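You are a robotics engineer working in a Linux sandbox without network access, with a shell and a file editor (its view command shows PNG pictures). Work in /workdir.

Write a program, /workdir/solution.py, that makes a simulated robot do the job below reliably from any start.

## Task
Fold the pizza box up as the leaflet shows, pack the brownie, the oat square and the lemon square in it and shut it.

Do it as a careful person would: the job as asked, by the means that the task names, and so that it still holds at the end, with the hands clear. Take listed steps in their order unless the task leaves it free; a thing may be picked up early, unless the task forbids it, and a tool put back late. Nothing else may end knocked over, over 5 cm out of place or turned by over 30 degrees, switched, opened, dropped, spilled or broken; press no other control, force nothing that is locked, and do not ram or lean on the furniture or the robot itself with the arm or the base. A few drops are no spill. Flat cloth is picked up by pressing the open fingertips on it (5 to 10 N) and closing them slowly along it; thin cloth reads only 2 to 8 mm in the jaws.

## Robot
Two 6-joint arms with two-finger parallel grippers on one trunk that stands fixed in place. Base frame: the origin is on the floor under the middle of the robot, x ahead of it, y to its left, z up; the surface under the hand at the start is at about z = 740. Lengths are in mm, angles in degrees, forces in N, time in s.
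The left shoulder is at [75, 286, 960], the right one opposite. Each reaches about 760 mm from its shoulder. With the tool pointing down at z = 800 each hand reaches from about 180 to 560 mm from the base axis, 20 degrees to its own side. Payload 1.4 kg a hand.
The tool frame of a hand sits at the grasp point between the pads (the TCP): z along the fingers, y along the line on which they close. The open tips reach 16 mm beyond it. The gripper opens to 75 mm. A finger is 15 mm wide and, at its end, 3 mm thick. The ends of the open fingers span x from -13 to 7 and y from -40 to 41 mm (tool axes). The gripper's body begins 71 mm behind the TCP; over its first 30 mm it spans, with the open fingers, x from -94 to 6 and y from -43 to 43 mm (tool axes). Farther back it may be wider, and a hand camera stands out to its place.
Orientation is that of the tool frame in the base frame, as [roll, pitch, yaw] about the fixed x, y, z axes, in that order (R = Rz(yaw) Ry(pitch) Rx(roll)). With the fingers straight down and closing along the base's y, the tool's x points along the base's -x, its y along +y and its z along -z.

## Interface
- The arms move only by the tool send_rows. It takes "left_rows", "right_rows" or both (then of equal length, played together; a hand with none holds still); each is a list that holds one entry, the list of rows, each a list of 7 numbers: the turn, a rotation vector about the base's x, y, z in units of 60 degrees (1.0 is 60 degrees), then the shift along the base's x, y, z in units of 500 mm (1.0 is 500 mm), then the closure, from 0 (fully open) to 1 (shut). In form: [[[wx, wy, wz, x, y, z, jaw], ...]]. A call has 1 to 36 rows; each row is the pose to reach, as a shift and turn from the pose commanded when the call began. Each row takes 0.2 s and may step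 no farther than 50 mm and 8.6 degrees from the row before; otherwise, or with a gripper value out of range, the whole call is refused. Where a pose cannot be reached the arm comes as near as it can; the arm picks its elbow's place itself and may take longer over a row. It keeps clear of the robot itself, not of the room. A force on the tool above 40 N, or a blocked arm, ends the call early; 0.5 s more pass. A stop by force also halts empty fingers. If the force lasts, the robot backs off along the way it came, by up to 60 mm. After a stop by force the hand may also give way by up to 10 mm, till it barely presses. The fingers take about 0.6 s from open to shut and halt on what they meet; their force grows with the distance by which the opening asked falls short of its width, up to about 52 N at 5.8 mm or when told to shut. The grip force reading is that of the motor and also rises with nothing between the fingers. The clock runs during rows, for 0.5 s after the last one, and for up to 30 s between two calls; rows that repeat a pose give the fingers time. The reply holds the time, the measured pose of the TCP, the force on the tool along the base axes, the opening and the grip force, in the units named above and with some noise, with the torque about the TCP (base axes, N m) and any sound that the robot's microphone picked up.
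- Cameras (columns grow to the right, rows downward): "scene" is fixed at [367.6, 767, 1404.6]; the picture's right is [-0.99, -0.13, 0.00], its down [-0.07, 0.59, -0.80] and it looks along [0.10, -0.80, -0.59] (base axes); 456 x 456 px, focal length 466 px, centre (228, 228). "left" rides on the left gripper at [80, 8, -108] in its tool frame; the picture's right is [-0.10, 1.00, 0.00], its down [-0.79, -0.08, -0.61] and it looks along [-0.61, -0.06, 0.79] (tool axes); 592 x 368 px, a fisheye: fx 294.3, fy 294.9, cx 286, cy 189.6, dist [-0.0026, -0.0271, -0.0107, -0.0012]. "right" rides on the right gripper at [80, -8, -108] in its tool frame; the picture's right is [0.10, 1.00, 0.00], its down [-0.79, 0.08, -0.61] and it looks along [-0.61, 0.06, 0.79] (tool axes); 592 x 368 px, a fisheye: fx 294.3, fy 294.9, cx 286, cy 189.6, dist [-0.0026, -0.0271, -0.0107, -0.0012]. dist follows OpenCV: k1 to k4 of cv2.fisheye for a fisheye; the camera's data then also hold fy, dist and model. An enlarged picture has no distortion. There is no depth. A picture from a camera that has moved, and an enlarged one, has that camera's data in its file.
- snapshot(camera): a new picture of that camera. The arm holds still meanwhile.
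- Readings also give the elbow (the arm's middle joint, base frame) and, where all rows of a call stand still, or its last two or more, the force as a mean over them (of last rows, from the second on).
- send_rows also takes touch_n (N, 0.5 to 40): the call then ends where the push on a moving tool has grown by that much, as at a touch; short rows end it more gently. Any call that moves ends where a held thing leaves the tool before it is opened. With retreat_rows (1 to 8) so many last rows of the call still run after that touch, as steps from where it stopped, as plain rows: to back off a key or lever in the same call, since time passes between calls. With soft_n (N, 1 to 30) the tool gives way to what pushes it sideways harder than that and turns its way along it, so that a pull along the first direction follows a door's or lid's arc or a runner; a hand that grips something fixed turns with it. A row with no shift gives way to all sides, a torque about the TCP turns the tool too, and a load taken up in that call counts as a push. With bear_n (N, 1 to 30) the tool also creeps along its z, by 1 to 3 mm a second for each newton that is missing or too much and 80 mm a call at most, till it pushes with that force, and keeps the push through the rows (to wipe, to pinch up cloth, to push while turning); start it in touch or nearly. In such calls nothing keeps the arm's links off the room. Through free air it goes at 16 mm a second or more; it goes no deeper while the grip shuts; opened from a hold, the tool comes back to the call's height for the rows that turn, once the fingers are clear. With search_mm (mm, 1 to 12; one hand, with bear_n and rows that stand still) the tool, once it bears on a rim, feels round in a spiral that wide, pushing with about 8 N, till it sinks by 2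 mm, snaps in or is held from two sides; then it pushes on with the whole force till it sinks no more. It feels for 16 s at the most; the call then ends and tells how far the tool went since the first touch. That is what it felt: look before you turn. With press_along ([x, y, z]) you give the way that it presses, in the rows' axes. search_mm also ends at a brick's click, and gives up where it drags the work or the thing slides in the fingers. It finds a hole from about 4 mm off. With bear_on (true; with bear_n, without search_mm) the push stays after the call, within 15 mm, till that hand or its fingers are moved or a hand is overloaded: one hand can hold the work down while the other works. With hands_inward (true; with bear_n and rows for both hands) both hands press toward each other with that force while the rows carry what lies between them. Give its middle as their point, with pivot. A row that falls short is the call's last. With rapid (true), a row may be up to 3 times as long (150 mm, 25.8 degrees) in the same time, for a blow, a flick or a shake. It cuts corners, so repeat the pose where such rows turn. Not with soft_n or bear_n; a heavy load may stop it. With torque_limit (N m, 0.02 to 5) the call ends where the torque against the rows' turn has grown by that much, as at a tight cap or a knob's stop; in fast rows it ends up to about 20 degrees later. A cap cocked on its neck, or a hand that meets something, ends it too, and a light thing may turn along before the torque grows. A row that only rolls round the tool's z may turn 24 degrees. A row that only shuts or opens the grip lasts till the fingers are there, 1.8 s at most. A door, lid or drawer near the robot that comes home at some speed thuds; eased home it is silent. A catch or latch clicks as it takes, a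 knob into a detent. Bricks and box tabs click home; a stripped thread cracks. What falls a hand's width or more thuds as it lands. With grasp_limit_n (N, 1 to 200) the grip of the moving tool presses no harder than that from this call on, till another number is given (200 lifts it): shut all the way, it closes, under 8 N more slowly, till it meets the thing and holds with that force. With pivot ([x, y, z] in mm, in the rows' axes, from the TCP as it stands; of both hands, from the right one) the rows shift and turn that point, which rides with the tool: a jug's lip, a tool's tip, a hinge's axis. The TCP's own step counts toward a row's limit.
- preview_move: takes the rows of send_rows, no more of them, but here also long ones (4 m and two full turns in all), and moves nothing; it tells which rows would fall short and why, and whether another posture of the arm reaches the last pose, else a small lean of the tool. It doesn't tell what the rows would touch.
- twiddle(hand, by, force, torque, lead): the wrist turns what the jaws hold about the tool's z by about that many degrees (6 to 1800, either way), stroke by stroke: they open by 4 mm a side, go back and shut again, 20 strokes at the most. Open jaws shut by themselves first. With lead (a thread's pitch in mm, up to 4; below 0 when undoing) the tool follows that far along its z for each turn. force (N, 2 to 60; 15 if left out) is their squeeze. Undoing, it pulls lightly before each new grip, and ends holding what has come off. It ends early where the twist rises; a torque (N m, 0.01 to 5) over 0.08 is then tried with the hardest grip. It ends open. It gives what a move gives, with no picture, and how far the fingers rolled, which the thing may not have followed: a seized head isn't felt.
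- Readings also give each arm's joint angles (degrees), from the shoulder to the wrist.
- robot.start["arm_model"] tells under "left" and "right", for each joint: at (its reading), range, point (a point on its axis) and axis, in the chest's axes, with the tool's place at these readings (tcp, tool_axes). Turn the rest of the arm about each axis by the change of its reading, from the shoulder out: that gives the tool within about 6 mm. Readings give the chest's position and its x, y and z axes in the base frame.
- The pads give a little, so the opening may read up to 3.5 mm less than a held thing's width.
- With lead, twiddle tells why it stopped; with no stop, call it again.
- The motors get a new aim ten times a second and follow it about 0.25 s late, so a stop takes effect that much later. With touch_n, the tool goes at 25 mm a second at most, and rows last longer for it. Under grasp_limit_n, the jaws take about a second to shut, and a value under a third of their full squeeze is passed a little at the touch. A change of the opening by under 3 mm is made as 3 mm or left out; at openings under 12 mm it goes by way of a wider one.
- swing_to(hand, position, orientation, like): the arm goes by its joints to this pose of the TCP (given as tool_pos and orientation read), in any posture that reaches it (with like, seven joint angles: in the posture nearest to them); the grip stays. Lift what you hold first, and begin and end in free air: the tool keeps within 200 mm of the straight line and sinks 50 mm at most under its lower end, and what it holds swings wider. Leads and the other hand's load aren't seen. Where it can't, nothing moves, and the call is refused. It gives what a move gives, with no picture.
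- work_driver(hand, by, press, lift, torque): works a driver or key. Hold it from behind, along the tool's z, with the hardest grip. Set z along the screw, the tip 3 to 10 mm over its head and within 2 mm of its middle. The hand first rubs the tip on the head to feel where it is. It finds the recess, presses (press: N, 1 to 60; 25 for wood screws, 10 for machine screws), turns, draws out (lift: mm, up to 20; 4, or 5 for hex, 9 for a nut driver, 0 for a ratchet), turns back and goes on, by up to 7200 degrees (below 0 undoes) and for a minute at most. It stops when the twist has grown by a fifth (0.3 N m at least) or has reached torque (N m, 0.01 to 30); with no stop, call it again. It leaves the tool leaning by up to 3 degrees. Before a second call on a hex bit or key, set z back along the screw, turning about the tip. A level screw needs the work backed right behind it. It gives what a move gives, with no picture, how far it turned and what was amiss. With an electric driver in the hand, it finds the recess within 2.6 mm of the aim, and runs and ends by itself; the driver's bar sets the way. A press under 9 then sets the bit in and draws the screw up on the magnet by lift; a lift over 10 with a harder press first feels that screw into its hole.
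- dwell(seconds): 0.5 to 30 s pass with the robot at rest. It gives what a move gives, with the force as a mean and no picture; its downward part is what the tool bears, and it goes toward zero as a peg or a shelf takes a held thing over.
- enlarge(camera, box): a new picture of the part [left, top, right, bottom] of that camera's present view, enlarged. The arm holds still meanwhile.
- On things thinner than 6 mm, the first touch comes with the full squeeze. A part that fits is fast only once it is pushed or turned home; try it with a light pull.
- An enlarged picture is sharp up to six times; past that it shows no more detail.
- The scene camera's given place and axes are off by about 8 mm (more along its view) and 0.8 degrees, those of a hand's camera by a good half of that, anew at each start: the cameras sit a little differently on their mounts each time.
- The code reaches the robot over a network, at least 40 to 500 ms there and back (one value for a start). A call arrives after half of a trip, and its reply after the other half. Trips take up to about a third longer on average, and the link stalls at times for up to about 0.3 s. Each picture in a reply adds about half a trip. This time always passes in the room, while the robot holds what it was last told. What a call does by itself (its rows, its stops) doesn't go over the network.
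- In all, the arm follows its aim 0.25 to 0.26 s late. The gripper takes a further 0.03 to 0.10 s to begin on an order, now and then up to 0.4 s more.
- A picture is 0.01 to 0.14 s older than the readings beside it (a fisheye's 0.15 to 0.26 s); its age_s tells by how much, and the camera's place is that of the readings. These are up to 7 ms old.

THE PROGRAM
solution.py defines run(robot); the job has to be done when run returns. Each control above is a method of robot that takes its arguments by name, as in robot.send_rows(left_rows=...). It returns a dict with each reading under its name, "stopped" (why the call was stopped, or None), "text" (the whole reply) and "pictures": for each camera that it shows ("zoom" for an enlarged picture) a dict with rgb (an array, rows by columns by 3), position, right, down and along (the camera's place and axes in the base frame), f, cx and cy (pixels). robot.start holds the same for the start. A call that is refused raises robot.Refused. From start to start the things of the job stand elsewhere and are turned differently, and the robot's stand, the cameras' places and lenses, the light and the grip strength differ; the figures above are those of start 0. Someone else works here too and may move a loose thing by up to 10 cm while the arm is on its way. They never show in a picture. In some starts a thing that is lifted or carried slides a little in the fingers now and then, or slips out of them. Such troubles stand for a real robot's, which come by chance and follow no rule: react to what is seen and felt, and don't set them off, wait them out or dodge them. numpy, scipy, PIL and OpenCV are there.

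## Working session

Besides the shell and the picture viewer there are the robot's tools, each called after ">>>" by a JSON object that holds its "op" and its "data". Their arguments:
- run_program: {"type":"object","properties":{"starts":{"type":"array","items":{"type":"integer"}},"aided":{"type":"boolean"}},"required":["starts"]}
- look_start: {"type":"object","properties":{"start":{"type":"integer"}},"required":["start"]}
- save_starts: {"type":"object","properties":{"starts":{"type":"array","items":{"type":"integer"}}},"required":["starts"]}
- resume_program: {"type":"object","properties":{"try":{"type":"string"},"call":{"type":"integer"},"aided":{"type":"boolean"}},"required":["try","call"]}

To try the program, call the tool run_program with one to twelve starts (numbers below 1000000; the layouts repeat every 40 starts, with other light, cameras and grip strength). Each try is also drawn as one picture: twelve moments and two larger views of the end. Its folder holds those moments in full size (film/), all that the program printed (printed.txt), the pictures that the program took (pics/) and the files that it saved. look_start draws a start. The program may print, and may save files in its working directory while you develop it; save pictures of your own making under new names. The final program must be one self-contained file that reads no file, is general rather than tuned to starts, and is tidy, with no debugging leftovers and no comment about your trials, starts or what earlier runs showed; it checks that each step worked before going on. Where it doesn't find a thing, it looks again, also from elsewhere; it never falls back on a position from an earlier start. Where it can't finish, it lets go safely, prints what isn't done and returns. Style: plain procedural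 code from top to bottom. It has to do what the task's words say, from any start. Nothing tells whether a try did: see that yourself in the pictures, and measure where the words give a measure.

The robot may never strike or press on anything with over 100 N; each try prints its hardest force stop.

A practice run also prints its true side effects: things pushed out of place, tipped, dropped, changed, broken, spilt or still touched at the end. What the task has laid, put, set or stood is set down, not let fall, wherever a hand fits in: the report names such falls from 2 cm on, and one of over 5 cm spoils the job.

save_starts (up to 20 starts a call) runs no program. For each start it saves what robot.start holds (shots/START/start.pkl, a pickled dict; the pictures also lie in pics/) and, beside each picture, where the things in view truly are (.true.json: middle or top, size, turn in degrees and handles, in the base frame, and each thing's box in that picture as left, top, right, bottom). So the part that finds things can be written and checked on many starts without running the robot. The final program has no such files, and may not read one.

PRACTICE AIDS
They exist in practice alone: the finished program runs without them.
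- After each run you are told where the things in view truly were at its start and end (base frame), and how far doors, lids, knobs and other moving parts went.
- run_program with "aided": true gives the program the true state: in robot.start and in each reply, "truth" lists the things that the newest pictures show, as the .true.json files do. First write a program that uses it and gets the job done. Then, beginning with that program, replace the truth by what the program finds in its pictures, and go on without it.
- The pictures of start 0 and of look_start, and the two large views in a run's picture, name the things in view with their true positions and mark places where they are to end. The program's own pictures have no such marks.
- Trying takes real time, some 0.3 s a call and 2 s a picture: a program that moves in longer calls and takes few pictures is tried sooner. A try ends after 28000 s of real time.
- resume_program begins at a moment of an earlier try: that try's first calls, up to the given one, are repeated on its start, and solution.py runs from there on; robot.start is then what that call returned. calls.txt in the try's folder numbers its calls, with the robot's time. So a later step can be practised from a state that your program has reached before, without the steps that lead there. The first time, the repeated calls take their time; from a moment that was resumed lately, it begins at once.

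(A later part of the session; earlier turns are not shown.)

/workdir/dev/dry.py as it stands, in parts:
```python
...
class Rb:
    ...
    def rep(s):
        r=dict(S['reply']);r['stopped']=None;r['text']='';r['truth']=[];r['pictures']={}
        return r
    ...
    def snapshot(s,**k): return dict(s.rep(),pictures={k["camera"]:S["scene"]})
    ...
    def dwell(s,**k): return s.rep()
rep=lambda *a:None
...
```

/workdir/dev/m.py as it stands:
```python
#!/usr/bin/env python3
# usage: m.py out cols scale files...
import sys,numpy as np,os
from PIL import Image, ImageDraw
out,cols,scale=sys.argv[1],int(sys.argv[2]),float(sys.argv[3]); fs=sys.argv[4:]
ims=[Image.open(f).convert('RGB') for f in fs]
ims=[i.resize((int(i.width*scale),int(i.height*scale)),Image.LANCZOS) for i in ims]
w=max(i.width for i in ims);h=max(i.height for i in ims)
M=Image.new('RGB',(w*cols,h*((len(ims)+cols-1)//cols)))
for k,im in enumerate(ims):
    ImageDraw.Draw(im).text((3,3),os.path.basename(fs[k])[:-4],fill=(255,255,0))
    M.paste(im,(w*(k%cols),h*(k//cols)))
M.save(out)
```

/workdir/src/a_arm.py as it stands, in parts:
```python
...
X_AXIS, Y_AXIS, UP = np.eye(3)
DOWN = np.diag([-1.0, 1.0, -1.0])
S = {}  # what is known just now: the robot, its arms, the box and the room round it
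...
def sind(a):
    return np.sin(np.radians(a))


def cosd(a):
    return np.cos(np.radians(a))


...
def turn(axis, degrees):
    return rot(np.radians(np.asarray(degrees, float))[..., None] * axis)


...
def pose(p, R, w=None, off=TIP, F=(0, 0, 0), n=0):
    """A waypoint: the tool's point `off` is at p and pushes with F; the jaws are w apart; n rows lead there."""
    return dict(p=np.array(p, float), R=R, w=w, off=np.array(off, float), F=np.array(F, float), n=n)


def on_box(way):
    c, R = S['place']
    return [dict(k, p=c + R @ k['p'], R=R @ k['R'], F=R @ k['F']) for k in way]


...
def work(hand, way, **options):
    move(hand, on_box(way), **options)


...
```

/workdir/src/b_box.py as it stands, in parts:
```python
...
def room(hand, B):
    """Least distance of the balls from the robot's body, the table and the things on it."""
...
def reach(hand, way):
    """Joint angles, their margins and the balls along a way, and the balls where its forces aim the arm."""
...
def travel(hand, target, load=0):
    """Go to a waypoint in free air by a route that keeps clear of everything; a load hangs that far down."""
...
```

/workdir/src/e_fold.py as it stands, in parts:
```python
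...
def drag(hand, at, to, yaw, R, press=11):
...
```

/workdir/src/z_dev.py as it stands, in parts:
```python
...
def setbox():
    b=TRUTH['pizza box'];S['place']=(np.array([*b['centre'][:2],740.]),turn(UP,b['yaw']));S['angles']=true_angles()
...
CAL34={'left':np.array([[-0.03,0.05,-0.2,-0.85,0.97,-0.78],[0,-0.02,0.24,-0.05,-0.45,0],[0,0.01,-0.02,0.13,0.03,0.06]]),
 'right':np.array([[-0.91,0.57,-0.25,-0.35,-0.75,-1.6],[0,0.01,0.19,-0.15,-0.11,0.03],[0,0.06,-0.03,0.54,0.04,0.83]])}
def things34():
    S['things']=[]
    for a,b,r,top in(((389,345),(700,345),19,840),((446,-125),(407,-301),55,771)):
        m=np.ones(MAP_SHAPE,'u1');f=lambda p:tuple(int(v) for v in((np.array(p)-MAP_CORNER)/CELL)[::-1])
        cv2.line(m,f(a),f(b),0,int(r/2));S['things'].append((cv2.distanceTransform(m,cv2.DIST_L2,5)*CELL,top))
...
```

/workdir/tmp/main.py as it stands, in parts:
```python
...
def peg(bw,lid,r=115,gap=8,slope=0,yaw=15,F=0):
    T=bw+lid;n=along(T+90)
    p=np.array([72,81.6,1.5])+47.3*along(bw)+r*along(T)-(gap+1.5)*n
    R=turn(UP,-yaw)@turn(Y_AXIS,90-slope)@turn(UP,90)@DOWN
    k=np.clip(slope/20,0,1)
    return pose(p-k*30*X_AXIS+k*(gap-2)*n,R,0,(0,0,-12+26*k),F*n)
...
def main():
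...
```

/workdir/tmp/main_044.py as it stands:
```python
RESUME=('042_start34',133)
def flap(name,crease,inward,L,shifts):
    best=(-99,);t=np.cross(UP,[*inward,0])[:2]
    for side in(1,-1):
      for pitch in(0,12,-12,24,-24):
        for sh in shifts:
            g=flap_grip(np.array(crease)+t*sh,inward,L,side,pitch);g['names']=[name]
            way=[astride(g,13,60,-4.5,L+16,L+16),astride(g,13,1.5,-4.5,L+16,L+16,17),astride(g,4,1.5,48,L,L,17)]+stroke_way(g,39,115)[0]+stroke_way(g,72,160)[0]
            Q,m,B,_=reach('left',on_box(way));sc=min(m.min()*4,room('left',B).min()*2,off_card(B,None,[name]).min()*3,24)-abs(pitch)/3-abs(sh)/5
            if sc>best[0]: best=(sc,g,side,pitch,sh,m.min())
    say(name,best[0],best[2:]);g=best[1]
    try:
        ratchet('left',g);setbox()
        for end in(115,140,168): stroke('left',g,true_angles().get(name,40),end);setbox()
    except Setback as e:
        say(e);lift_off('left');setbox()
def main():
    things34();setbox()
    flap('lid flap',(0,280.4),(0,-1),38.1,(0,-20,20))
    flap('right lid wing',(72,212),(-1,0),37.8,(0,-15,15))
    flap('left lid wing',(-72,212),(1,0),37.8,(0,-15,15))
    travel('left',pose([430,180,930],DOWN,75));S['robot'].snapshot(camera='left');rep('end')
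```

```bash
cd /workdir && cat src/e_fold.py src/z_dev.py tmp/main.py
```

```text
# ---------------------------------------------------------------- folding

LEANS = np.array([turn(UP, a) @ turn(Y_AXIS, lean) @ turn(UP, spin - a) @ DOWN for lean in (0, 15, 28, 40, 50)
                  for a in (range(0, 360, 30) if lean else [0]) for spin in range(0, 360, 30)])


def flap_grip(crease, inward, length, side, pitch=0):
    """How a hand stands astride a flap: `side` tells which finger is the inner one."""
    inward = np.array([*inward, 0.0])
    R = np.array([np.cross(inward * side, -UP), inward * side, -UP]).T @ turn(Y_AXIS, pitch)
    return dict(crease=np.array([*crease, 1.5]), inward=inward, length=length, side=side, R=R, heel=-4 * np.sign(pitch))


def astride(g, a, z, tilt, span, w, press=0, along=0, finger=1, n=0):
    """The inner fingertip (finger -1: the outer) a inside the crease and z over it; a tilt lifts the outer one."""
    return pose(g['crease'] + a * g['inward'] + z * UP, turn(np.cross(UP, g['inward']), tilt) @ g['R'], w,
                (g['heel'], finger * g['side'] * (span / 2 + 1), 14), along * g['inward'] - press * UP, n)


def ratchet(hand, g, tilts=(30, 45, 48), goal=26):
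    L, a, level = g['length'], 13, -4.5
    wide = L + 16
    travel(hand, on_box([astride(g, a, 60, level, wide, wide)])[0])
    work(hand, [astride(g, a, 12, level, wide, wide), astride(g, a, 1.5, level, wide, wide, n=2),
                astride(g, a, 1.5, level, wide, wide, 17, 2)])
    rep('press', hand)
    done, span = 0, L
    for attempt in range(7):
        work(hand, [astride(g, a, 1.5, level, span + a - 3, 0, 17, 2)], wait=6, grasp_limit_n=9)
        rep('squeeze', hand)
        span, a, tilt = opening(hand), 4, tilts[done]
        work(hand, [astride(g, a, 1.5, tilt, span, 0, 17)], swing=5)
        rep('tilt', hand)
        done += sum(true_angles()[n] for n in g['names']) > tilt - 8
        if done == len(tilts):
            break
        work(hand, [astride(g, a, 1.5, tilt, wide - 4, wide - 4, 17, n=2), astride(g, a, 1.5, level, wide - 4, None, 17)])
        span = min(span, L)
    work(hand, [astride(g, a, 1.5, tilt, wide, wide, 17, n=3), astride(g, a, 1.5, tilt - 10, wide, None, 5),
                astride(g, 15, 10, 10, wide, None), astride(g, 25, 20, 2, 75, 75, n=3)])
    rep('back', hand)


def stroke_way(g, start, end, top=42, press=17):
    L = g['length']
    a = min(68 - L * cosd(start), L + 11)

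    def point(angle, r):
        return np.array([-r * cosd(angle) - 1.5 * sind(angle), r * sind(angle) - 1.5 * cosd(angle)])

    def polar(v):
        return norm(v), np.degrees(np.arctan2(v[1], -v[0]))

    last = min(end, 90 + top)
    (d0, e0), (d1, e1) = polar(point(start, L) - [a, 1.5]), polar(point(last, L) - [a, 1.5])
    first_depth, last_depth = d0 * sind(e0 - 2), max(8, d1 * sind(e1 - top))
    way = [astride(g, a, 55, 2, 75, 75), astride(g, a, 10, 2, 75, 75), astride(g, a, 1.5, 2, 75, 75, n=2),
           astride(g, a, 1.5, 2, 75, 75, press)]
    for t in np.linspace(0, 1, int((last - start) / 6) + 1):
        d, e = polar(point(start + t * (last - start), L) - [a, 1.5])
        depth = first_depth + t * (last_depth - first_depth)
        w, tilt = np.sqrt(d * d - depth * depth) - 1, min(top, e - np.degrees(np.arcsin(depth / d)))
        way.append(astride(g, a, 1.5, tilt, w, w, press, 3))
    for i, angle in enumerate(np.linspace(last, end, int((end - last) / 4) + 1)[1:]):
        tip = point(angle, L - last_depth)
        d, e = polar(tip - [a, 3])
        w, tilt = d - 2, min(top, e)
        way.append(astride(g, *tip, tilt, w, w, min(24, press + (angle - last) / 1.5), 7 * (180 - angle) / 45, -1, 1 if i else 3))
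    back = [astride(g, a, 1.5, tilt, w, w, 12), astride(g, a, 1.5, 12, 70, 70, 12, n=7), astride(g, a, 1.5, 12, 70, 70),
            astride(g, a, 55, 5, 70, 70)]
    return way, back


def stroke(hand, g, start, end):
    way, back = stroke_way(g, start, end)
    work(hand, way, wait=1, grasp_limit_n=40)
    rep(f'fold {end}', hand)
    work(hand, back)
    rep('off', hand)


def drag(hand, at, to, yaw, R, press=11):
    start, c = on_box([pose([*at, 3], R, 60)])[0], np.array([*to, TABLE])
    end = pose(c + turn(UP, yaw) @ [*at, 3], turn(UP, yaw) @ R, 60)
    way = end['p'] - start['p']
    down, pull = -press * UP, 0.45 * press * way / max(norm(way), 8)
    travel(hand, dict(start, p=start['p'] + 70 * UP))
    move(hand, [dict(start, p=start['p'] + 10 * UP), start, dict(start, F=down)])
    move(hand, [dict(start, F=down + pull), dict(end, F=down + pull)], step=10, swing=2)
    move(hand, [dict(end, F=down, n=2), end, dict(end, p=end['p'] + 60 * UP)])
    setbox();rep('drag', hand)


def holds(hand, spots, angles, press):
    """Ways to press the blank down with shut fingers at one of the spots: score, point, turn and balls."""
    R, c = np.tile(LEANS, (len(spots), 1, 1)), np.repeat(from_box([(*s, 3) for s in spots]), len(LEANS), 0)
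    Q, margin = backward(hand, c - R @ TIP, R)
    R, c, Q, margin = (v[margin > 6] for v in (R, c, Q, margin))
    B, aimed = balls(hand, Q, 0), balls(hand, Q + overshoot(hand, Q, c, -press * UP), 0)
    score = np.min([(margin - 3) * 3, room(hand, B) * 2, off_body(hand, aimed) * 2], 0)
    for lift in (0, 25, 50):
        score[score > 10] = np.minimum(score[score > 10], 3 * off_card(B[score > 10] + lift * UP, angles))
    return [v[score > 10] for v in (score, c, R, B, aimed)]


def best_hold(options, other):
    score, c, R, B, aimed = options
    if not len(score):
        return -99, None, None
    gap = np.minimum(apart(B, other), apart(aimed, other)) - 15
    total = np.minimum(np.minimum(score, gap), 36) + 0.02 * (np.minimum(score, 60) + np.minimum(gap, 60))
    return total.max(), c[total.argmax()], R[total.argmax()]


def hold_down(hand, c, R, press):
    travel(hand, pose(c + 70 * UP, R, 0))
    move(hand, [pose(c + 10 * UP, R), pose(c, R), pose(c, R, F=-press * UP)], grasp_limit_n=20)


def lift_off(hand, height=80):
    p, R = forward(hand, S[hand]['aim'])
    move(hand, [pose(p + R @ TIP, R), pose(p + R @ TIP + height * UP, R)])


def ear_name(sx, sy):
    return SIDE[sx] + (' front ear' if sy < 0 else ' back ear')


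def ear_way(sx, sy, flip, skew, end, start=-5):
    """Straddle an ear from above, clamp it, turn it about its crease and back, and let go."""
    def at(angle, z, w, lead=0, n=0):
        out, x = turn(UP, sx * sy * angle) @ [0, sy, 0], turn(UP, sx * sy * (angle + lead)) @ [0, sy * flip, 0]
        return pose([78 * sx, 78.25 * sy, 21 + z] + out * (45 if flip > 0 else 34), np.array([x, np.cross(-UP, x), -UP]).T, w,
                    (0 if flip > 0 else -13, 0, 14), n=n)

    way = [at(start, 50, 45, skew), at(start, 0, 45, skew), at(start + skew, 0, 0, n=5)]
    way += [at(angle, 2, 0) for angle in np.linspace(start + skew, end, 8)[1:]]
    return way + [at(110, 2, 0), at(90, 2, 0), at(70, 1, 0), at(70, 1, 22, n=2), at(70, 50, 22)]


def plan_ear(hand, sx, sy):
    best = (-np.inf,)
    for flip, skew, end in [(f, s, e) for f in (-1, 1) for s in (0, 15, 30, 45) for e in (144, 134, 124)]:
        way = on_box(ear_way(sx, sy, flip, skew, end))
        Q, margin, B, _ = reach(hand, way)
        score = min(margin.min() * 6, room(hand, B).min() * 2, 36) - skew / 5 + (end - 144) / 2
        if score > best[0] and abs(np.diff(Q[:, 5])).max() < 2:
            best = (score, way, B, (flip, skew, end))
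    return best


def fold_ear(sx, sy):
    best, spots = (-np.inf,), [(x, y) for x in (-35, 0, 35) for y in (-160, -112, -30, 0, 30, 112, 160)]
    for hand in HANDS:
        plan = plan_ear(hand, sx, sy)
        if plan[0] > max(best[0], 0):
            far = [s for s in spots if np.hypot(s[0] - 78 * sx, s[1] - 78 * sy) > 110]
            score, c, R = best_hold(holds(OTHER[hand], far, S['angles'], 9), plan[2])
            if min(score, plan[0]) > best[0]:
                best = (min(score, plan[0]), hand, plan[1], c, R, plan[3])
    total, hand, way, c, R, kind = best
    say('ear',sx,sy,hand,round(total),kind,'hold',to_box(c),R[:,2])
    hold_down(OTHER[hand], c, R, 9)
    travel(hand, way[0])
    move(hand, way[1:10], grasp_limit_n=30)
    rep('turned', hand)
    move(hand, way[10:])
    rep('off', hand)
    park(hand)
    lift_off(OTHER[hand])
    park(OTHER[hand])


def tip_way(sx, lean, cam, angle):
    """Clamp a side wall, tip the tray onto its front strip, so that the table bends that, and set it down."""
    R = turn(X_AXIS, -lean) @ turn(UP, 90 * cam) @ DOWN
    grip, hinge = np.array([79.5 * sx, -15, 14]), np.array([0, -81.6, 0])

    def at(a, press):
        return pose(hinge + turn(X_AXIS, a) @ (grip - hinge), turn(X_AXIS, a) @ R, 0, F=-press * UP)

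    up = [at(a, 4) for a in np.linspace(0, angle, 7)[1:]]
    return ([pose(grip + 65 * UP, R, 45), pose(grip, R, 45), pose(grip, R, 0, n=5)] + up,
            up[-2::-1] + [at(0, 0), pose(grip, R, 35, n=3), pose(grip + 65 * UP, R, 35)])


def strip_point(front, top, r):
    """(y, z) on the outer face of the inner wall, r from its crease, with the front wall and the top folded so far."""
    def along(a):
        return np.array([-cosd(a), sind(a)])

    return [-81.6, 1.5] + 47 * along(front) + 6.7 * along(front + top / 2) + r * along(front + top) + 1.5 * along(front + top - 90)


def roll_way(cam, pitch, x, front, top):
    """Lift the front strip by its edge, push it up and over the ears, and pinch the double wall."""
    R = turn(Y_AXIS, pitch) @ turn(UP, 90 - 90 * cam) @ DOWN

    def at(y, z, w, finger, F=(0, 0), n=0):
        return pose([x, y, z], R, w, (-4 * np.sign(pitch) * cam, finger * cam * w / 2, 14), (0, *F), n)

    def against(a, b):
        return strip_point(a, b, 46) - [0, 14] if a + b < 90 else strip_point(a, b, 32)

    y, z = against(front, top)
    rise = [at(y - 12, z + 55, 70, -1), at(y - 12, max(z, 4), 70, -1), at(y, max(z, 4), 70, -1, (2.5, 0))]
    for a in np.linspace(front, 86, 9)[1:]:
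        rise.append(at(*against(a, top + 0.35 * (a - front)), np.interp(a, [25, 60], [70, 45]), -1,
                       (np.interp(a, [20, 90], [3, 3.5]), np.interp(a, [20, 70], [1.5, 0]))))
    rise += [at(*against(65, 18), 45, -1), at(*against(42, 6), 45, -1), at(*against(42, 6) + [0, 55], 45, -1)]
    over = [at(*against(42, 6) + [-14, 55], 4, 1, n=4), at(*against(42, 6) + [-14, 0], 4, 1)]
    over += [at(*against(a, b) - [5, 0], w, 1, (f, 0)) for a, b, w, f in ((55, 15, 8, 1), (68, 20, 24, 2), (80, 26, 40, 3), (90, 34, 56, 4))]
    over += [at(*strip_point(90, b, 32) - [4 * cosd(b), 0], 62, 1, np.array([cosd(b) + 0.1, -sind(b)]) * (2.5 + b / 18))
             for b in (48, 60, 72, 84, 96)]
    down = [at(*strip_point(90, b, 32), w, 1, (-g, -f), 2) for b, w, g, f in
            ((110, 62, 2, 8), (124, 56, 3, 8), (136, 42, 2, 8), (148, 30, 0, 7), (160, 21, 0, 5), (172, 14, 0, 4), (180, 8, 0, 3))]
    return rise, over, down


# ---- dev only
import pickle,time
np.set_printoptions(precision=1,suppress=True,linewidth=170)
LOG=[];OUT=[];TRUTH={};RESUME=None
def say(*a): OUT.append(' '.join(str(x) for x in a))
def note(r):
    TRUTH.update({t['name'].replace('pizza box ',''):t for t in r.get('truth',[])})
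class Spy:
    def __init__(s,r): s.r=r;s.start=r.start;s.Refused=r.Refused
    def __getattr__(s,n):
        def f(**k):
            if LOG: LOG[-1][2]=state()
            r=getattr(s.r,n)(**k);LOG.append([n,r,None]);note(r)
            lines=[l for l in r['text'].split('\n') if l and not l.startswith(('left_','right_','chest','time','left joints','right joints','stops so'))]
            if n=='send_rows' and lines: say('!!',len(LOG),' '.join(lines)[:170])
            return r
        return f
def state(): return {k:(dict(v) if isinstance(v,dict) and k!='reply' else v) for k,v in S.items() if k not in('robot','things','reply','views','free')}
def true_angles(): return {n:t['now'] for n,t in TRUTH.items() if 'now' in t}
def tr():
    b=TRUTH.get('pizza box')
    if not b: return ''
    return f"{b['centre'][0]:.0f},{b['centre'][1]:.0f},{b['yaw']:.0f}"+(f" t{b['tilt']:.0f} " if b.get('tilt') else ' ')+' '.join(''.join(w[0] for w in n.split())+f"{a:.0f}" for n,a in sorted(true_angles().items()) if abs(a)>.5 and (abs(a-SEEN.get(n,0))>1.5) and not SEEN.update({n:a}))
SEEN={}
def rep(tag,*hs):
    t=''
    for h in hs:
        p,R=true_pose(h);g,GR=forward(h,S[h]['aim']);off=S[h]['off'];BR=S['place'][1]
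        f=lambda v:','.join(f'{x:.0f}' for x in v)
        t+=f" {h[0]} {f(to_box(g+GR@off))} e{f((p+R@off-g-GR@off)@BR)} F{f(pushing(h)@BR)} w{opening(h):.1f}"
    say(len(LOG),tag+t,'|',tr())
def setbox():
    b=TRUTH['pizza box'];S['place']=(np.array([*b['centre'][:2],740.]),turn(UP,b['yaw']));S['angles']=true_angles()
def zoom_at(P,mm):
    cam=S['scene'];d=from_box(P)-cam['position'];z=d@cam['along']
    u=np.array([cam['cx']+cam['f']*(d@cam['right'])/z,cam['cy']+cam['f']*(d@cam['down'])/z]);r=cam['f']*mm/2/z
    u=np.clip(u,r,456-r)
    return S['robot'].enlarge(camera='scene',box=[int(b) for b in(u[0]-r,u[1]-r,u[0]+r,u[1]+r)])
CAL34={'left':np.array([[-0.03,0.05,-0.2,-0.85,0.97,-0.78],[0,-0.02,0.24,-0.05,-0.45,0],[0,0.01,-0.02,0.13,0.03,0.06]]),
 'right':np.array([[-0.91,0.57,-0.25,-0.35,-0.75,-1.6],[0,0.01,0.19,-0.15,-0.11,0.03],[0,0.06,-0.03,0.54,0.04,0.83]])}
def things34():
    S['things']=[]
    for a,b,r,top in(((389,345),(700,345),19,840),((446,-125),(407,-301),55,771)):
        m=np.ones(MAP_SHAPE,'u1');f=lambda p:tuple(int(v) for v in((np.array(p)-MAP_CORNER)/CELL)[::-1])
        cv2.line(m,f(a),f(b),0,int(r/2));S['things'].append((cv2.distanceTransform(m,cv2.DIST_L2,5)*CELL,top))
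def run(robot):
    S['robot']=Spy(robot);S['reply']=robot.start
    if RESUME:
        d=f'/workdir/runs/{RESUME[0]}/';L=pickle.load(open(d+'log.pkl','rb'))[:RESUME[1]];S.update(pickle.load(open(d+'state.pkl','rb')))
        for t,r,st in L:
            LOG.append([t,{k:v for k,v in r.items() if k!='pictures'},st]);note(r)
            if 'left_tool_pos' in r: S['reply']=r
        if 'qg' in st['left']:
            S['errors']=CAL34
            for h in HANDS: o=st[h];S[h]=dict(sent=o['q'],aim=backward(h,*o['goal'])[0],lead=o['ff'],w=75*(1-o['j']),F=o.get('F',np.zeros(3)),off=o.get('off',np.zeros(3)))
            for k in [k for k in S if k in('T','last','cal','Bp','BR','held')]: del S[k]
        else:
            S.update(st)
            if RESUME[0]<'039':
                for h in HANDS: S[h].update({k:L[-2][2][h][k] for k in('aim','F','off')})
    else:
        note(robot.start);S['scene']=robot.start['pictures']['scene']
    try: main()
    except Exception as e:
        import traceback;say(traceback.format_exc()[-330:])
    finally:
        if LOG: LOG[-1][2]=state()
        pickle.dump(LOG,open('log.pkl','wb'));open('out.txt','w').write('\n'.join(OUT)+'\n')
        pickle.dump({k:v for k,v in S.items() if k!='robot'},open('state.pkl','wb'))
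RESUME=('046_start34',223)
exec(open('/workdir/tmp/main_044.py').read().split('def main')[0].split('\n',1)[1])
def along(a): return np.array([0,cosd(a),sind(a)])
def peg(bw,lid,r=115,gap=8,slope=0,yaw=15,F=0):
    T=bw+lid;n=along(T+90)
    p=np.array([72,81.6,1.5])+47.3*along(bw)+r*along(T)-(gap+1.5)*n
    R=turn(UP,-yaw)@turn(Y_AXIS,90-slope)@turn(UP,90)@DOWN
    k=np.clip(slope/20,0,1)
    return pose(p-k*30*X_AXIS+k*(gap-2)*n,R,0,(0,0,-12+26*k),F*n)
def front_clamp(tip,pitch=35,w=0,up=0,press=0,n=0):
    R=turn(X_AXIS,tip)@turn(Y_AXIS,-pitch)@turn(UP,180)@DOWN
    hinge=np.array([0,-83,0])
    return pose(hinge+turn(X_AXIS,tip)@([-38,-78.2,22]-hinge)+up*UP,R,w,F=-press*UP,n=n)
def main():
    things34();setbox();dry=not S['robot'].start
    if dry: globals()['setbox']=lambda:0
    flap('right lid wing',(72,212),(-1,0),37.8,(0,-15,15))
    drag('left',(0,40),(370,150),-90,turn(UP,90)@DOWN)
    if dry: S['place']=(np.array([365,150,740.]),turn(UP,-90))
    travel('left',on_box([front_clamp(0,w=30,up=70)])[0])
    work('left',[front_clamp(0,w=30),front_clamp(0,n=5)],grasp_limit_n=200);rep('clamp','left')
    work('left',[front_clamp(22,press=2)]);rep('tip','left')
    k=peg(14,11);out=dict(k,p=k['p']+[55,0,0])
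    travel('right',on_box([out])[0]);work('right',[k]);rep('peg','right')
    work('left',[front_clamp(0,press=5)]);rep('flat','left')
    for T in(45,70,95,120,140):
        work('right',[peg(.56*t,.44*t,F=.8+t/80) for t in(T-12,T)]);rep(T,'left','right')
    S['robot'].snapshot(camera='scene')
    work('left',[front_clamp(0,w=30,n=3),dict(front_clamp(0,w=30),p=np.array([-110,-100,90]))]);rep('free','right')
    travel('left',pose([250,330,930],DOWN,75))
    for T in(150,160,168,174,180):
        work('right',[peg(min(.56*T,90),T-min(.56*T,90),slope=(T-140),F=3+(T-140)/20)]);rep(T,'right')
    for F in(10,18):
        work('right',[peg(90,90,slope=40,F=F)]);rep('press','right')
    S['robot'].snapshot(camera='left')
    k=peg(90,90,slope=40);work('right',[k,dict(k,p=k['p']+30*UP)]);rep('up','right')
    work('right',[dict(k,p=k['p']+[70,0,60])]);rep('off','right')
    S['robot'].dwell(seconds=10);rep('wait');S['robot'].snapshot(camera='left')
```

```bash
cd /workdir && cat dev/dry.py dev/env.py dev/mk.sh dev/show.sh dev/ang.py tmp/main_044.py tmp/main_035.py; cat start0/pics/000_left.json; ls start0/pics shots/0 shots/0/pics; cat shots/0/pics/000_scene.true.json | head -c 2500
```

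```text
#!/usr/bin/env python3
# dry run of solution.py's main with an ideal robot (needs RESUME)
import os,sys,re
src=open('/workdir/solution.py').read();os.chdir('/workdir/tmp');exec(src)
class Rb:
    Refused=Exception;start={};t=0
    def rep(s):
        r=dict(S['reply']);r['stopped']=None;r['text']='';r['truth']=[];r['pictures']={}
        return r
    def send_rows(s,**k):
        for h in HANDS:
            if h+'_rows' not in k: continue
            B=balls(h,S[h]['aim'],S[h]['w']);a=apart(B,arm_now(OTHER[h]));r=room(h,B);m=backward(h,*forward(h,S[h]['aim']))[1]
            if a<28 or r<5 or m<2: say('   ?',len(LOG)+1,h,'margin',round(float(m)),'room',round(float(r)),'apart',round(float(a)))
            s.t+=.5+.2*len(k[h+'_rows'][0])
        return s.rep()
    def snapshot(s,**k): return dict(s.rep(),pictures={k["camera"]:S["scene"]})
    enlarge=snapshot
    def dwell(s,**k): return s.rep()
rep=lambda *a:None
rb=Rb();run(rb);print(open('out.txt').read(),'time',round(rb.t))
import pickle,glob,sys,numpy as np
exec(''.join(open(f).read() for f in sorted(glob.glob('/workdir/src/[a-z]_*.py'))))
def loadrun(n):
    d=sorted(glob.glob('/workdir/runs/%s*'%n))[-1]
    return pickle.load(open(d+'/log.pkl','rb'))
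#!/bin/bash
cd /workdir; cat src/[a-y]_*.py src/z_dev.py tmp/main.py > solution.py
#!/bin/bash
# show.sh cols scale [skip]
cd /workdir; R=$(ls -dt runs/* | head -1); echo $R; cat $R/out.txt; F=$(ls $R/pics/*.png | grep -v /000_ | tail -n +${3:-1}); [ -n "$F" ] && dev/m.py tmp/a.png ${1:-3} ${2:-1} $F
#!/usr/bin/env python3
import pickle,sys,glob,os
d=sorted(glob.glob('/workdir/runs/%s*'%sys.argv[1]))[-1];L=pickle.load(open(d+'/log.pkl','rb'));a,b=int(sys.argv[2]),int(sys.argv[3])
names=sys.argv[4].split(',');T={}
for i,(n,r,st) in enumerate(L):
    for t in r.get('truth',[]):
        if 'now' in t: T[''.join(w[0] for w in t['name'].split()[2:])]=t['now']
        if t['name']=='pizza box': B=t
    if a<=i+1<=b: print(i+1,' '.join(f"{k}{T.get(k)}" for k in names),B['centre'],B['yaw'],B['tilt'],r.get('right_tool_pos'),r.get('right_force'))
RESUME=('042_start34',133)
def flap(name,crease,inward,L,shifts):
    best=(-99,);t=np.cross(UP,[*inward,0])[:2]
    for side in(1,-1):
      for pitch in(0,12,-12,24,-24):
        for sh in shifts:
            g=flap_grip(np.array(crease)+t*sh,inward,L,side,pitch);g['names']=[name]
            way=[astride(g,13,60,-4.5,L+16,L+16),astride(g,13,1.5,-4.5,L+16,L+16,17),astride(g,4,1.5,48,L,L,17)]+stroke_way(g,39,115)[0]+stroke_way(g,72,160)[0]
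            Q,m,B,_=reach('left',on_box(way));sc=min(m.min()*4,room('left',B).min()*2,off_card(B,None,[name]).min()*3,24)-abs(pitch)/3-abs(sh)/5
            if sc>best[0]: best=(sc,g,side,pitch,sh,m.min())
    say(name,best[0],best[2:]);g=best[1]
    try:
        ratchet('left',g);setbox()
        for end in(115,140,168): stroke('left',g,true_angles().get(name,40),end);setbox()
    except Setback as e:
        say(e);lift_off('left');setbox()
def main():
    things34();setbox()
    flap('lid flap',(0,280.4),(0,-1),38.1,(0,-20,20))
    flap('right lid wing',(72,212),(-1,0),37.8,(0,-15,15))
    flap('left lid wing',(-72,212),(1,0),37.8,(0,-15,15))
    travel('left',pose([430,180,930],DOWN,75));S['robot'].snapshot(camera='left');rep('end')
RESUME=('033_start34',95)
def flap(name,crease,inward,L,shifts):
    best=(-99,);t=np.cross(UP,[*inward,0])[:2]
    for side in(1,-1):
      for pitch in(0,12,-12,24,-24):
        for sh in shifts:
            g=flap_grip(np.array(crease)+t*sh,inward,L,side,pitch);g['names']=[name]
            way=[astride(g,13,60,-4.5,L+16,L+16),astride(g,13,1.5,-4.5,L+16,L+16,17),astride(g,4,1.5,48,L,L,17)]+stroke_way(g,39,115)[0]+stroke_way(g,72,160)[0]
            Q,m,B,_=reach('left',on_box(way));sc=min(m.min()*4,room('left',B).min()*2,off_card(B,None,[name]).min()*3,24)-abs(pitch)/3-abs(sh)/5
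            if sc>best[0]: best=(sc,g,side,pitch,sh,m.min())
    say(name,best[0],best[2:]);g=best[1]
    ratchet('left',g);setbox()
    for end in(115,132,160): stroke('left',g,true_angles()[name],end);setbox()
def main():
    things34();setbox()
    A=S['angles'];best=(-99,)
    H=holds('left',[(x,y) for x in(-35,-20,0,20) for y in(10,30,50)],A,20)
    for pitch in(10,22,35):
      for x in(10,35):
        ways=roll_way(-1,pitch,x,A['front wall'],A['wall top']+A['inner wall'])
        Q,m,B,_=reach('right',on_box(sum(ways,[])));hs,c,R=best_hold(H,B[8::2]);sc=min(m.min()*4,room('right',B).min()*2,hs)-pitch/10-x/20
        if sc>best[0]: best=(sc,ways,c,R,pitch,x)
    sc,ways,c,R,pitch,x=best
    say('roll',sc,pitch,x,to_box(c),R[:,2])
    hold_down('left',c,R,20);travel('right',on_box(ways[0])[0])
    work('right',ways[0][1:11],grasp_limit_n=200);rep('rise','right')
    work('right',ways[0][11:]);rep('back','right')
    work('right',ways[1][:6]);rep('up','right')
    work('right',ways[1][6:]);rep('over','right')
    work('right',ways[2][:3]);rep('down','right')
    work('right',ways[2][3:]);rep('down','right')
    k=ways[2][-1];work('right',[dict(k,w=0,n=3)]);rep('pinch','right')
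    work('right',[dict(k,w=35,F=np.zeros(3),n=3),dict(k,w=35,F=np.zeros(3),p=k['p']+70*UP)]);rep('off','right')
    park('right');lift_off('left');setbox()
    if S['angles']['inner wall']<75 and S['robot'].start: return
    drag('left',(0,40),(256,160),-90,turn(UP,90)@DOWN)
    if not S['robot'].start: S['place']=(np.array([256,160,740.]),turn(UP,-90));globals()['setbox']=lambda:0
    flap('lid flap',(0,280.4),(0,-1),38.1,(0,-20,20))
    flap('right lid wing',(72,212),(-1,0),37.8,(0,-15,15))
    flap('left lid wing',(-72,212),(1,0),37.8,(0,-15,15))
    travel('left',pose([300,180,930],DOWN,75));S['robot'].snapshot(camera='left');rep('end')
{"position": [184.5, 79.9, 1095.1], "right": [0.1023, 0.9947, -0.0124], "down": [0.7832, -0.0727, 0.6174], "along": [0.6133, -0.0729, -0.7865], "f": 294.3, "cx": 286.0, "cy": 189.6, "fy": 294.9, "dist": [-0.0026, -0.0271, -0.0107, -0.0012], "model": "fisheye", "age_s": 0.161}shots/0:
pics
start.pkl

shots/0/pics:
000_left.json
000_left.png
000_left.true.json
000_right.json
000_right.png
000_right.true.json
000_scene.json
000_scene.png
000_scene.true.json

start0/pics:
000_left.json
000_left.png
000_right.json
000_right.png
000_scene.json
000_scene.png
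{"time_s": 0.0, "things": [{"name": "pizza box", "centre": [409.0, 74.0, 741.0], "size": [153.0, 163.0, 3.0], "yaw": -52.0, "tilt": 0, "foot_top_z": [740.0, 743.0], "box": [199, 257, 306, 332]}, {"name": "brownie", "centre": [450.0, -248.0, 761.0], "size": [48.0, 48.0, 19.0], "yaw": -69.0, "tilt": 0, "foot_top_z": [752.0, 771.0], "box": [235, 190, 257, 207]}, {"name": "pizza box inside", "top": [411.0, 75.0, 743.0], "size": [126.0, 126.0], "yaw": -52.0}, {"name": "oat square", "centre": [536.0, -222.0, 761.0], "size": [48.0, 48.0, 19.0], "yaw": -79.0, "tilt": 0, "foot_top_z": [752.0, 771.0], "box": [202, 193, 221, 210]}, {"name": "lemon square", "centre": [622.0, -196.0, 761.0], "size": [48.0, 48.0, 19.0], "yaw": -70.0, "tilt": 0, "foot_top_z": [752.0, 771.0], "box": [166, 196, 187, 214]}, {"name": "pizza box left front ear", "centre": [263.0, 87.0, 741.0], "handles": [[251.0, 65.0, 741.0]], "moves": "turns", "axis": [-0.61, 0.79, 0.0], "pivot": [286.0, 105.0, 741.0], "now": -0.0, "shut_open": [90.0, 0.0], "box": [306, 290, 339, 314]}, {"name": "pizza box front wall", "centre": [326.0, 9.0, 741.0], "moves": "turns", "axis": [-0.61, 0.79, 0.0], "pivot": [345.0, 24.0, 741.0], "now": -0.0, "shut_open": [90.0, 0.0], "box": [263, 250, 324, 299]}, {"name": "pizza box wall top", "centre": [305.0, -7.0, 741.0], "moves": "turns", "axis": [-0.61, 0.79, 0.0], "pivot": [308.0, -5.0, 741.0], "now": -0.0, "shut_open": [90.0, 0.0], "box": [281, 250, 326, 290]}, {"name": "pizza box inner wall", "centre": [284.0, -24.0, 741.0], "handles": [[272.0, -33.0, 741.0]], "moves": "turns", "axis": [-0.61, 0.79, 0.0], "pivot": [302.0, -9.0, 741.0], "now": -0.0, "shut_open": [90.0, 0.0], "box": [283, 244, 341, 289]}, {"name": "pizza box left side", "centre": [348.0, 153.0, 741.0], "moves": "turns",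 "axis": [0.79, 0.61, 0.0], "pivot": [362.0, 134.0, 741.0], "now": -0.0, "shut_open": [90.0, 0.0], "box": [239, 300, 320, 348]}, {"name": "pizza box right front ear", "centre": [386.0, -71.0, 741.0], "handles": [[365.0, -82.0, 741.0]], "moves": "turns", "axis": [-0.61, 0.79, 0.0], "pivot": [409.0, -54.0, 741.0], "now": -0.0, "shut_open": [90.0, 0.0], "box": [251, 241, 282, 257]}, {"name": "pizza box left back ear", "centre": [430.0, 217.0, 741.0], "handles": [[452.0, 222.0, 741.0]], "moves": "turns", "axis": [0.61, -0.79, 0.0], "pivot": [409.0, 201.0, 741.0], "now": 0.0, "shut_open": [90.0, 0.0], "box": [214, 331, 252, 356]}, {"name": "pizza box right side", "centre": [471.0, -5.0, 741.0], 
```

View /workdir/start0/pics/000_scene.png

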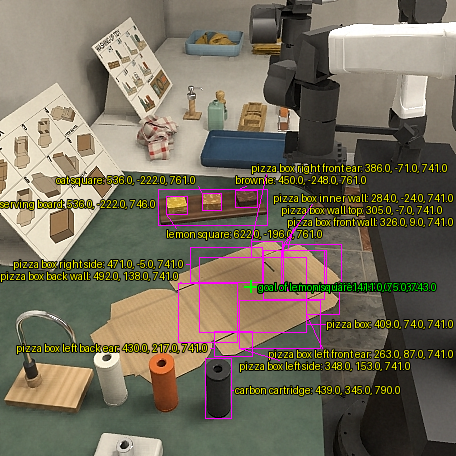

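```bash
cd /workdir && cat > tmp/t8.py <<'E'
exec(open('/workdir/dev/env.py').read())
src=open('/workdir/tmp/main.py').read()
exec(src[src.index('def along'):src.index('def main')])
things34();S['errors']=CAL34
for bx in(300,330,365):
  S['place']=(np.array([bx,150,740.]),turn(UP,-90))
  for yaw in(0,15,30,45):
   for flipc in (0,):
    way=[peg(14,11,yaw=yaw)]+[peg(.56*t,.44*t,yaw=yaw) for t in(45,70,95,120,140)]+[peg(min(.56*T,90),T-min(.56*T,90),slope=(T-140),yaw=yaw) for T in(150,160,168,174,180)]
    Q,m,B,_=reach('right',on_box(way));print(bx,yaw,m.round(),room('right',B).round())
print(np.degrees(Q).round())
E
python3 tmp/t8.py
```

```text
Traceback (most recent call last):
  File "/workdir/tmp/t8.py", line 9, in <module>
    way=[peg(14,11,yaw=yaw)]+[peg(.56*t,.44*t,yaw=yaw) for t in(45,70,95,120,140)]+[peg(min(.56*T,90),T-min(.56*T,90),slope=(T-140),yaw=yaw) for T in(150,160,168,174,180)]
         ^^^
NameError: name 'peg' is not defined
```

```bash
cd /workdir && sed -i "s/src.index('def main')/src.rindex('def main')/" tmp/t8.py && python3 tmp/t8.py
```

```text
300 0 [ 7. 22. 24. 18.  7. -2. 17. 35. 46. 49. 52.] [-10.  27.  67.  86.  81.  35.  18.   8.   6.   5.   3.]
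300 15 [26. 23. 17. 10.  0. -9.  5. 21. 35. 39. 43.] [-16.  27.  67.  92.  58.  12.  -4.  -2.   0.   0.  -1.]
300 30 [ 17.  15.  11.   4.  -5. -15.  -2.  13.  28.  30.  30.] [-16.  27.  70.  95.  43.  -3.  -6.  -2.   0.   0.  -1.]
300 45 [ 11.   9.   6.   1.  -9. -18.  -4.  14.  19.  17.  16.] [-16.  31.  78.  83.  32.  -9.  -6.  -2.   0.   0.  -1.]
330 0 [-6. 10. 23. 23. 12.  3. 22. 41. 46. 50. 54.] [ 6. 32. 67. 86. 84. 65. 47. 34. 30. 28. 27.]
330 15 [13. 28. 23. 15.  5. -4. 10. 26. 39. 44. 47.] [-16.  27.  67.  86.  86.  40.  20.   8.   7.   7.   7.]
330 30 [ 24.  21.  16.   9.  -1. -10.   2.  17.  31.  33.  33.] [-16.  27.  67.  93.  70.  24.   3.  -2.   0.   0.  -0.]
330 45 [ 17.  15.  11.   5.  -4. -14.  -1.  16.  21.  20.  19.] [-16.  27.  73.  93.  57.  16.  -3.  -2.   0.   0.  -1.]
365 0 [-22.  -6.  19.  24.  18.   9.  29.  39.  44.  48.  52.] [16. 45. 68. 86. 80. 65. 77. 67. 63. 61. 59.]
365 15 [-2. 14. 28. 21. 11.  1. 15. 31. 45. 48. 50.] [ 4. 29. 67. 86. 84. 69. 54. 39. 37. 36. 37.]
365 30 [15. 28. 22. 14.  5. -5.  7. 22. 34. 35. 36.] [-16.  27.  67.  87.  90.  58.  35.  20.  19.  21.  23.]
365 45 [25. 22. 17. 10.  1. -9.  3. 19. 24. 23. 22.] [-16.  27.  67.  94.  87.  46.  26.  10.  11.  14.  17.]
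[[ 27.  85.  69. -63.  72.  90.]
 [ 28.  73.  83. -66.  73.  90.]
 [ 31.  61. 101. -71.  76.  90.]
 [ 35.  52. 116. -78.  80.  90.]
 [ 41.  49. 128. -87.  86.  90.]
 [ 45.  53. 134. -97.  90.  90.]
 [ 49.  46. 139. -85.  94.  91.]
 [ 53.  40. 140. -69.  98.  93.]
 [ 54.  36. 138. -55.  98.  94.]
 [ 54.  35. 135. -45.  97.  95.]
 [ 54.  34. 131. -35.  97.  96.]]
```

```bash
cd /workdir && cat > tmp/main.py <<'E'
RESUME=('046_start34',223)
exec(open('/workdir/tmp/main_044.py').read().split('def ma'+'in')[0].split('\n',1)[1])
def along(a): return np.array([0,cosd(a),sind(a)])
def peg(bw,lid,r=112,yaw=15,F=0,gap=0):
    T=bw+lid;n=along(T+90);slope=np.clip((T-80)*.55,0,45)
    R=turn(UP,-yaw)@turn(Y_AXIS,90-slope)@turn(UP,90)@DOWN
    p=np.array([45,81.6,1.5])+47.3*along(bw)+r*along(T)-(max(3,7-27*R[:,2]@n)+1.5+gap)*n
    return pose(p,R,0,F=F*n)
def front_clamp(tip,pitch=15,w=0,up=0,press=0,n=0):
    R=turn(X_AXIS,tip)@turn(Y_AXIS,-pitch)@turn(UP,180)@DOWN
    hinge=np.array([0,-83,0])
    return pose(hinge+turn(X_AXIS,tip)@([-15,-78.2,25]-hinge)+up*UP,R,w,F=-press*UP,n=n)
def main():
    things34();setbox();dry=not S['robot'].start
    if dry: globals()['setbox']=lambda:0
    flap('right lid wing',(72,212),(-1,0),37.8,(0,-15,15))
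    drag('left',(0,40),(355,150),-90,turn(UP,90)@DOWN)
    if dry: S['place']=(np.array([350,150,740.]),turn(UP,-90))
    travel('left',on_box([front_clamp(0,w=30,up=70)])[0])
    work('left',[front_clamp(0,w=30),front_clamp(0,n=5)],grasp_limit_n=200);rep('clamp','left')
    work('left',[front_clamp(22,press=2)]);rep('tip','left')
    k=peg(14,11);out=dict(k,p=k['p']+[55,0,0])
    travel('right',on_box([out])[0]);work('right',[k]);rep('peg','right')
    work('left',[front_clamp(0,press=5)]);rep('flat','left')
    for T in(45,70,95,115,130):
        work('right',[peg(.56*t,.44*t,F=.8+t/80) for t in(T-12,T)]);rep(T,'left','right')
    S['robot'].snapshot(camera='scene')
    work('left',[front_clamp(0,w=30,n=3),front_clamp(0,w=30,up=30),dict(front_clamp(0,w=30),p=np.array([-90,-105,80]))]);rep('free','right')
    travel('left',pose([250,330,930],DOWN,75))
    for T in(140,150,160,168,174,180):
        work('right',[peg(min(.56*T,90),T-min(.56*T,90),F=3+(T-140)/20)]);rep(T,'right')
    for F in(10,18):
        work('right',[peg(90,90,F=F)]);rep('press','right')
    S['robot'].snapshot(camera='left')
    k=peg(90,90);work('right',[k,dict(k,p=k['p']+30*UP)]);rep('up','right')
    work('right',[dict(k,p=k['p']+[70,0,60])]);rep('off','right')
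    S['robot'].dwell(seconds=10);rep('wait');S['robot'].snapshot(camera='left')
E
dev/mk.sh; python3 dev/dry.py
```

```text
right lid wing 16.0 (1, -24, 0, np.float64(49.31837173147363))
   ? 263 right margin 16 room -16 apart 271
   ? 265 right margin 7 room -13 apart 206
 time 129
```

```bash
cd /workdir && sed -i 's/k=peg(14,11)/k=peg(23,18)/; s/for T in(45,70,95,115,130)/for T in(55,75,95,115,130)/' tmp/main.py && sed -i 's/for pitch in(0,12,-12,24,-24)/for pitch in(0,12,-12)/' tmp/main_044.py && dev/mk.sh; python3 dev/dry.py
```

```text
right lid wing 4.388339655530238 (1, -12, 15, np.float64(32.340448630049735))
 time 128
```

>>> {"op": "resume_program", "data": {"try": "046_start34", "call": 223, "aided": true}}

```text
start 34: the program ran to its end; ended at 762 s after 28 calls; force stops 0; side effects: bake box front is still touched; bake box inner is still touched; bake box lid is still touched; picture: runs/047_start34/film.png
truly, at the start (base frame, mm): pizza box middle [347.0, 99.0, 741.0], turned -90.0 degrees; brownie middle [446.0, -125.0, 761.0], turned 171.0 degrees; pizza box inside top [348.0, 99.0, 743.0], turned -90.0 degrees; oat square middle [426.0, -213.0, 761.0], turned 161.0 degrees; lemon square middle [407.0, -301.0, 761.0], turned 170.0 degrees; pizza box right front ear middle [239.0, -1.0, 741.0], turned to -0.0 degrees (shut 90.0, open 0.0); pizza box front wall middle [241.0, 99.0, 741.0], turned to -0.0 degrees (shut 90.0, open 0.0); pizza box wall top middle [215.0, 99.0, 741.0], turned to -0.0 degrees (shut 90.0, open 0.0); pizza box right side middle [347.0, -2.0, 741.0], turned to 0.0 degrees (shut 90.0, open 0.0); pizza box inner wall middle [188.0, 99.0, 741.0], turned to -0.0 degrees (shut 90.0, open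 0.0); pizza box left front ear middle [239.0, 199.0, 741.0], turned to -0.0 degrees (shut 90.0, open 0.0); pizza box left side middle [347.0, 199.0, 741.0], turned to 0.0 degrees (shut 90.0, open 0.0); pizza box right back ear middle [451.0, -1.0, 741.0], turned to 0.0 degrees (shut 90.0, open 0.0); pizza box back wall middle [452.0, 99.0, 741.0], turned to -0.0 degrees (shut 90.0, open 0.0); serving board middle [426.0, -213.0, 746.0], turned 167.0 degrees; pizza box left back ear middle [451.0, 199.0, 741.0], turned to 0.0 degrees (shut 90.0, open 0.0)
truly, at the end (base frame, mm): pizza box middle [351.0, 150.0, 745.0], turned -91.0 degrees; brownie middle [446.0, -125.0, 761.0], turned 171.0 degrees; pizza box inside top [353.0, 150.0, 747.0], turned -91.0 degrees; oat square middle [426.0, -213.0, 761.0], turned 161.0 degrees; lemon square middle [407.0, -301.0, 761.0], turned 170.0 degrees; pizza box inner wall middle [275.0, 151.0, 766.0], turned to 93.9 degrees (shut 90.0, open 0.0); pizza box right lid wing middle [500.0, 77.0, 836.0], turned to 91.4 degrees (shut 90.0, open 0.0); pizza box lid middle [515.0, 148.0, 824.0], turned to 52.3 degrees (shut 90.0, open 0.0); pizza box lid flap middle [534.0, 148.0, 900.0], turned to 92.1 degrees (shut 90.0, open 0.0); pizza box left side middle [351.0, 227.0, 769.0], turned to 89.0 degrees (shut 90.0, open 0.0); pizza box right back ear middle [439.0, 96.0, 773.0], turned to 64.3 degrees (shut 90.0, open 0.0); pizza box right side middle [349.0, 73.0, 769.0], turned to 89.2 degrees (shut 90.0, open 0.0); pizza box back wall middle [456.0, 149.0, 753.0], turned to 6.8 degrees (shut 90.0, open 0.0); pizza box left lid wing middle [502.0, 219.0, 836.0], turned to 93.0 degrees (shut 90.0, open 0.0); pizza box left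 back ear middle [442.0, 203.0, 773.0], turned to 60.7 degrees (shut 90.0, open 0.0); carbon cartridge middle [389.0, 345.0, 790.0], turned -90.0 degrees
truly, parts that move: pizza box right front ear turns from 90 (shut) to 0 (open) degrees: -0 at the start, -0 to -0 on the way, -0 at the end; pizza box front wall turns from 90 (shut) to 0 (open) degrees: -0 at the start, -0 to 90.5 on the way, 90.5 at the end; pizza box wall top turns from 90 (shut) to 0 (open) degrees: -0 at the start, -0 to 87.6 on the way, 86.7 at the end; pizza box right side turns from 90 (shut) to 0 (open) degrees: 0 at the start, 0 to 89.2 on the way, 89.2 at the end; pizza box inner wall turns from 90 (shut) to 0 (open) degrees: -0 at the start, -0 to 94.6 on the way, 93.9 at the end; pizza box left front ear turns from 90 (shut) to 0 (open) degrees: -0 at the start, -0 to -0 on the way, -0 at the end; pizza box left side turns from 90 (shut) to 0 (open) degrees: 0 at the start, 0 to 89.1 on the way, 89 at the end; pizza box right back ear turns from 90 (shut) to 0 (open) degrees: 0 at the start, 0 to 72.5 on the way, 64.3 at the end
```

```bash
cd /workdir; dev/show.sh; ls runs/047_start34 runs/047_start34/film
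```

```text
runs/047_start34
right lid wing 4.388339655530238 (1, -12, 15, np.float64(32.340448630049735))
225 press l 59,197,3 e1,-3,-1 F-2,0,-18 w53.3 | 250,153,-93 fw89 iw92 lbe61 lfe90 llw93 ls89 lf92 rbe72 rfe90 rlw15 rs89 wt88
226 squeeze l 59,197,3 e3,-2,-2 F-3,0,-16 w45.9 | 251,150,-93 
227 tilt l 68,197,3 e-5,-2,-4 F-1,-1,-12 w34.8 | 250,152,-93 rlw44
229 squeeze l 68,197,3 e1,-1,-1 F-2,0,-17 w34.4 | 250,151,-93 rlw17
230 tilt l 68,197,3 e-1,-1,-4 F-1,-0,-15 w34.0 | 250,151,-93 rlw66
232 squeeze l 68,197,3 e2,-1,-1 F-2,0,-17 w33.3 | 250,151,-93 rlw29
233 tilt l 68,197,3 e-1,-1,-5 F-1,-1,-14 w30.3 | 250,151,-93 rlw82
234 back l 47,197,22 e0,0,-2 F-0,-0,2 w75.1 | 249,152,-92 rlw40
235 fold 115 l 33,197,3 e-2,-1,-5 F-4,-0,-14 w37.0 | 248,152,-92 rlw111
236 off l 33,197,57 e1,-0,-1 F-0,0,2 w70.3 | 249,152,-92 rlw56
237 fold 140 l 50,197,22 e-1,-1,-5 F-4,-0,-15 w29.2 | 248,153,-92 rlw130
238 off l 25,197,57 e1,-1,-1 F-0,-0,4 w69.6 | 248,153,-91 rlw70
239 fold 168 l 43,197,9 e-2,-3,-5 F-1,-0,-20 w20.0 | 248,152,-92 rlw170
240 off l 23,197,57 e-0,-0,-1 F-0,-0,4 w69.9 | 248,152,-92 rlw92
244 drag l -2,50,63 e1,1,0 F-0,0,3 w58.8 | 345,149,-91 rbe64
246 clamp l -15,-78,25 e0,-2,-2 F-1,-0,3 w8.9 | 343,149,-91 iw94
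247 tip l -15,-88,25 e-0,-3,-1 F-2,-1,2 w8.9 | 335,151,-91 t21 bw-2 wt86
249 peg r 45,218,84 e-0,-1,2 F-1,0,-0 w0.0 | 335,151,-91 t21 
250 flat l -15,-78,25 e-2,5,-2 F-1,-1,-2 w8.9 | 352,151,-90 t3 bw7 l40

    work('right',[peg(.56*t,.44*t,F=.8+t/80) for t in(T-12,T)]);rep(T,'left','right')
                                                                ~~~^^^^^^^^^^^^^^^^^^
  File "solution.py", line 668, in rep
    say(len(LOG),tag+t,'|',tr())
                 ~~~^~
TypeError: unsupported operand type(s) for +: 'int' and 'str'

runs/047_start34:
calls.txt
film
film.png
log.pkl
out.txt
pics
printed.txt
solution.py
state.pkl

runs/047_start34/film:
00_435s.png
01_460s.png
02_485s.png
03_512s.png
04_541s.png
05_572s.png
06_603s.png
07_637s.png
08_672s.png
09_711s.png
10_750s.png
11_762s.png
```

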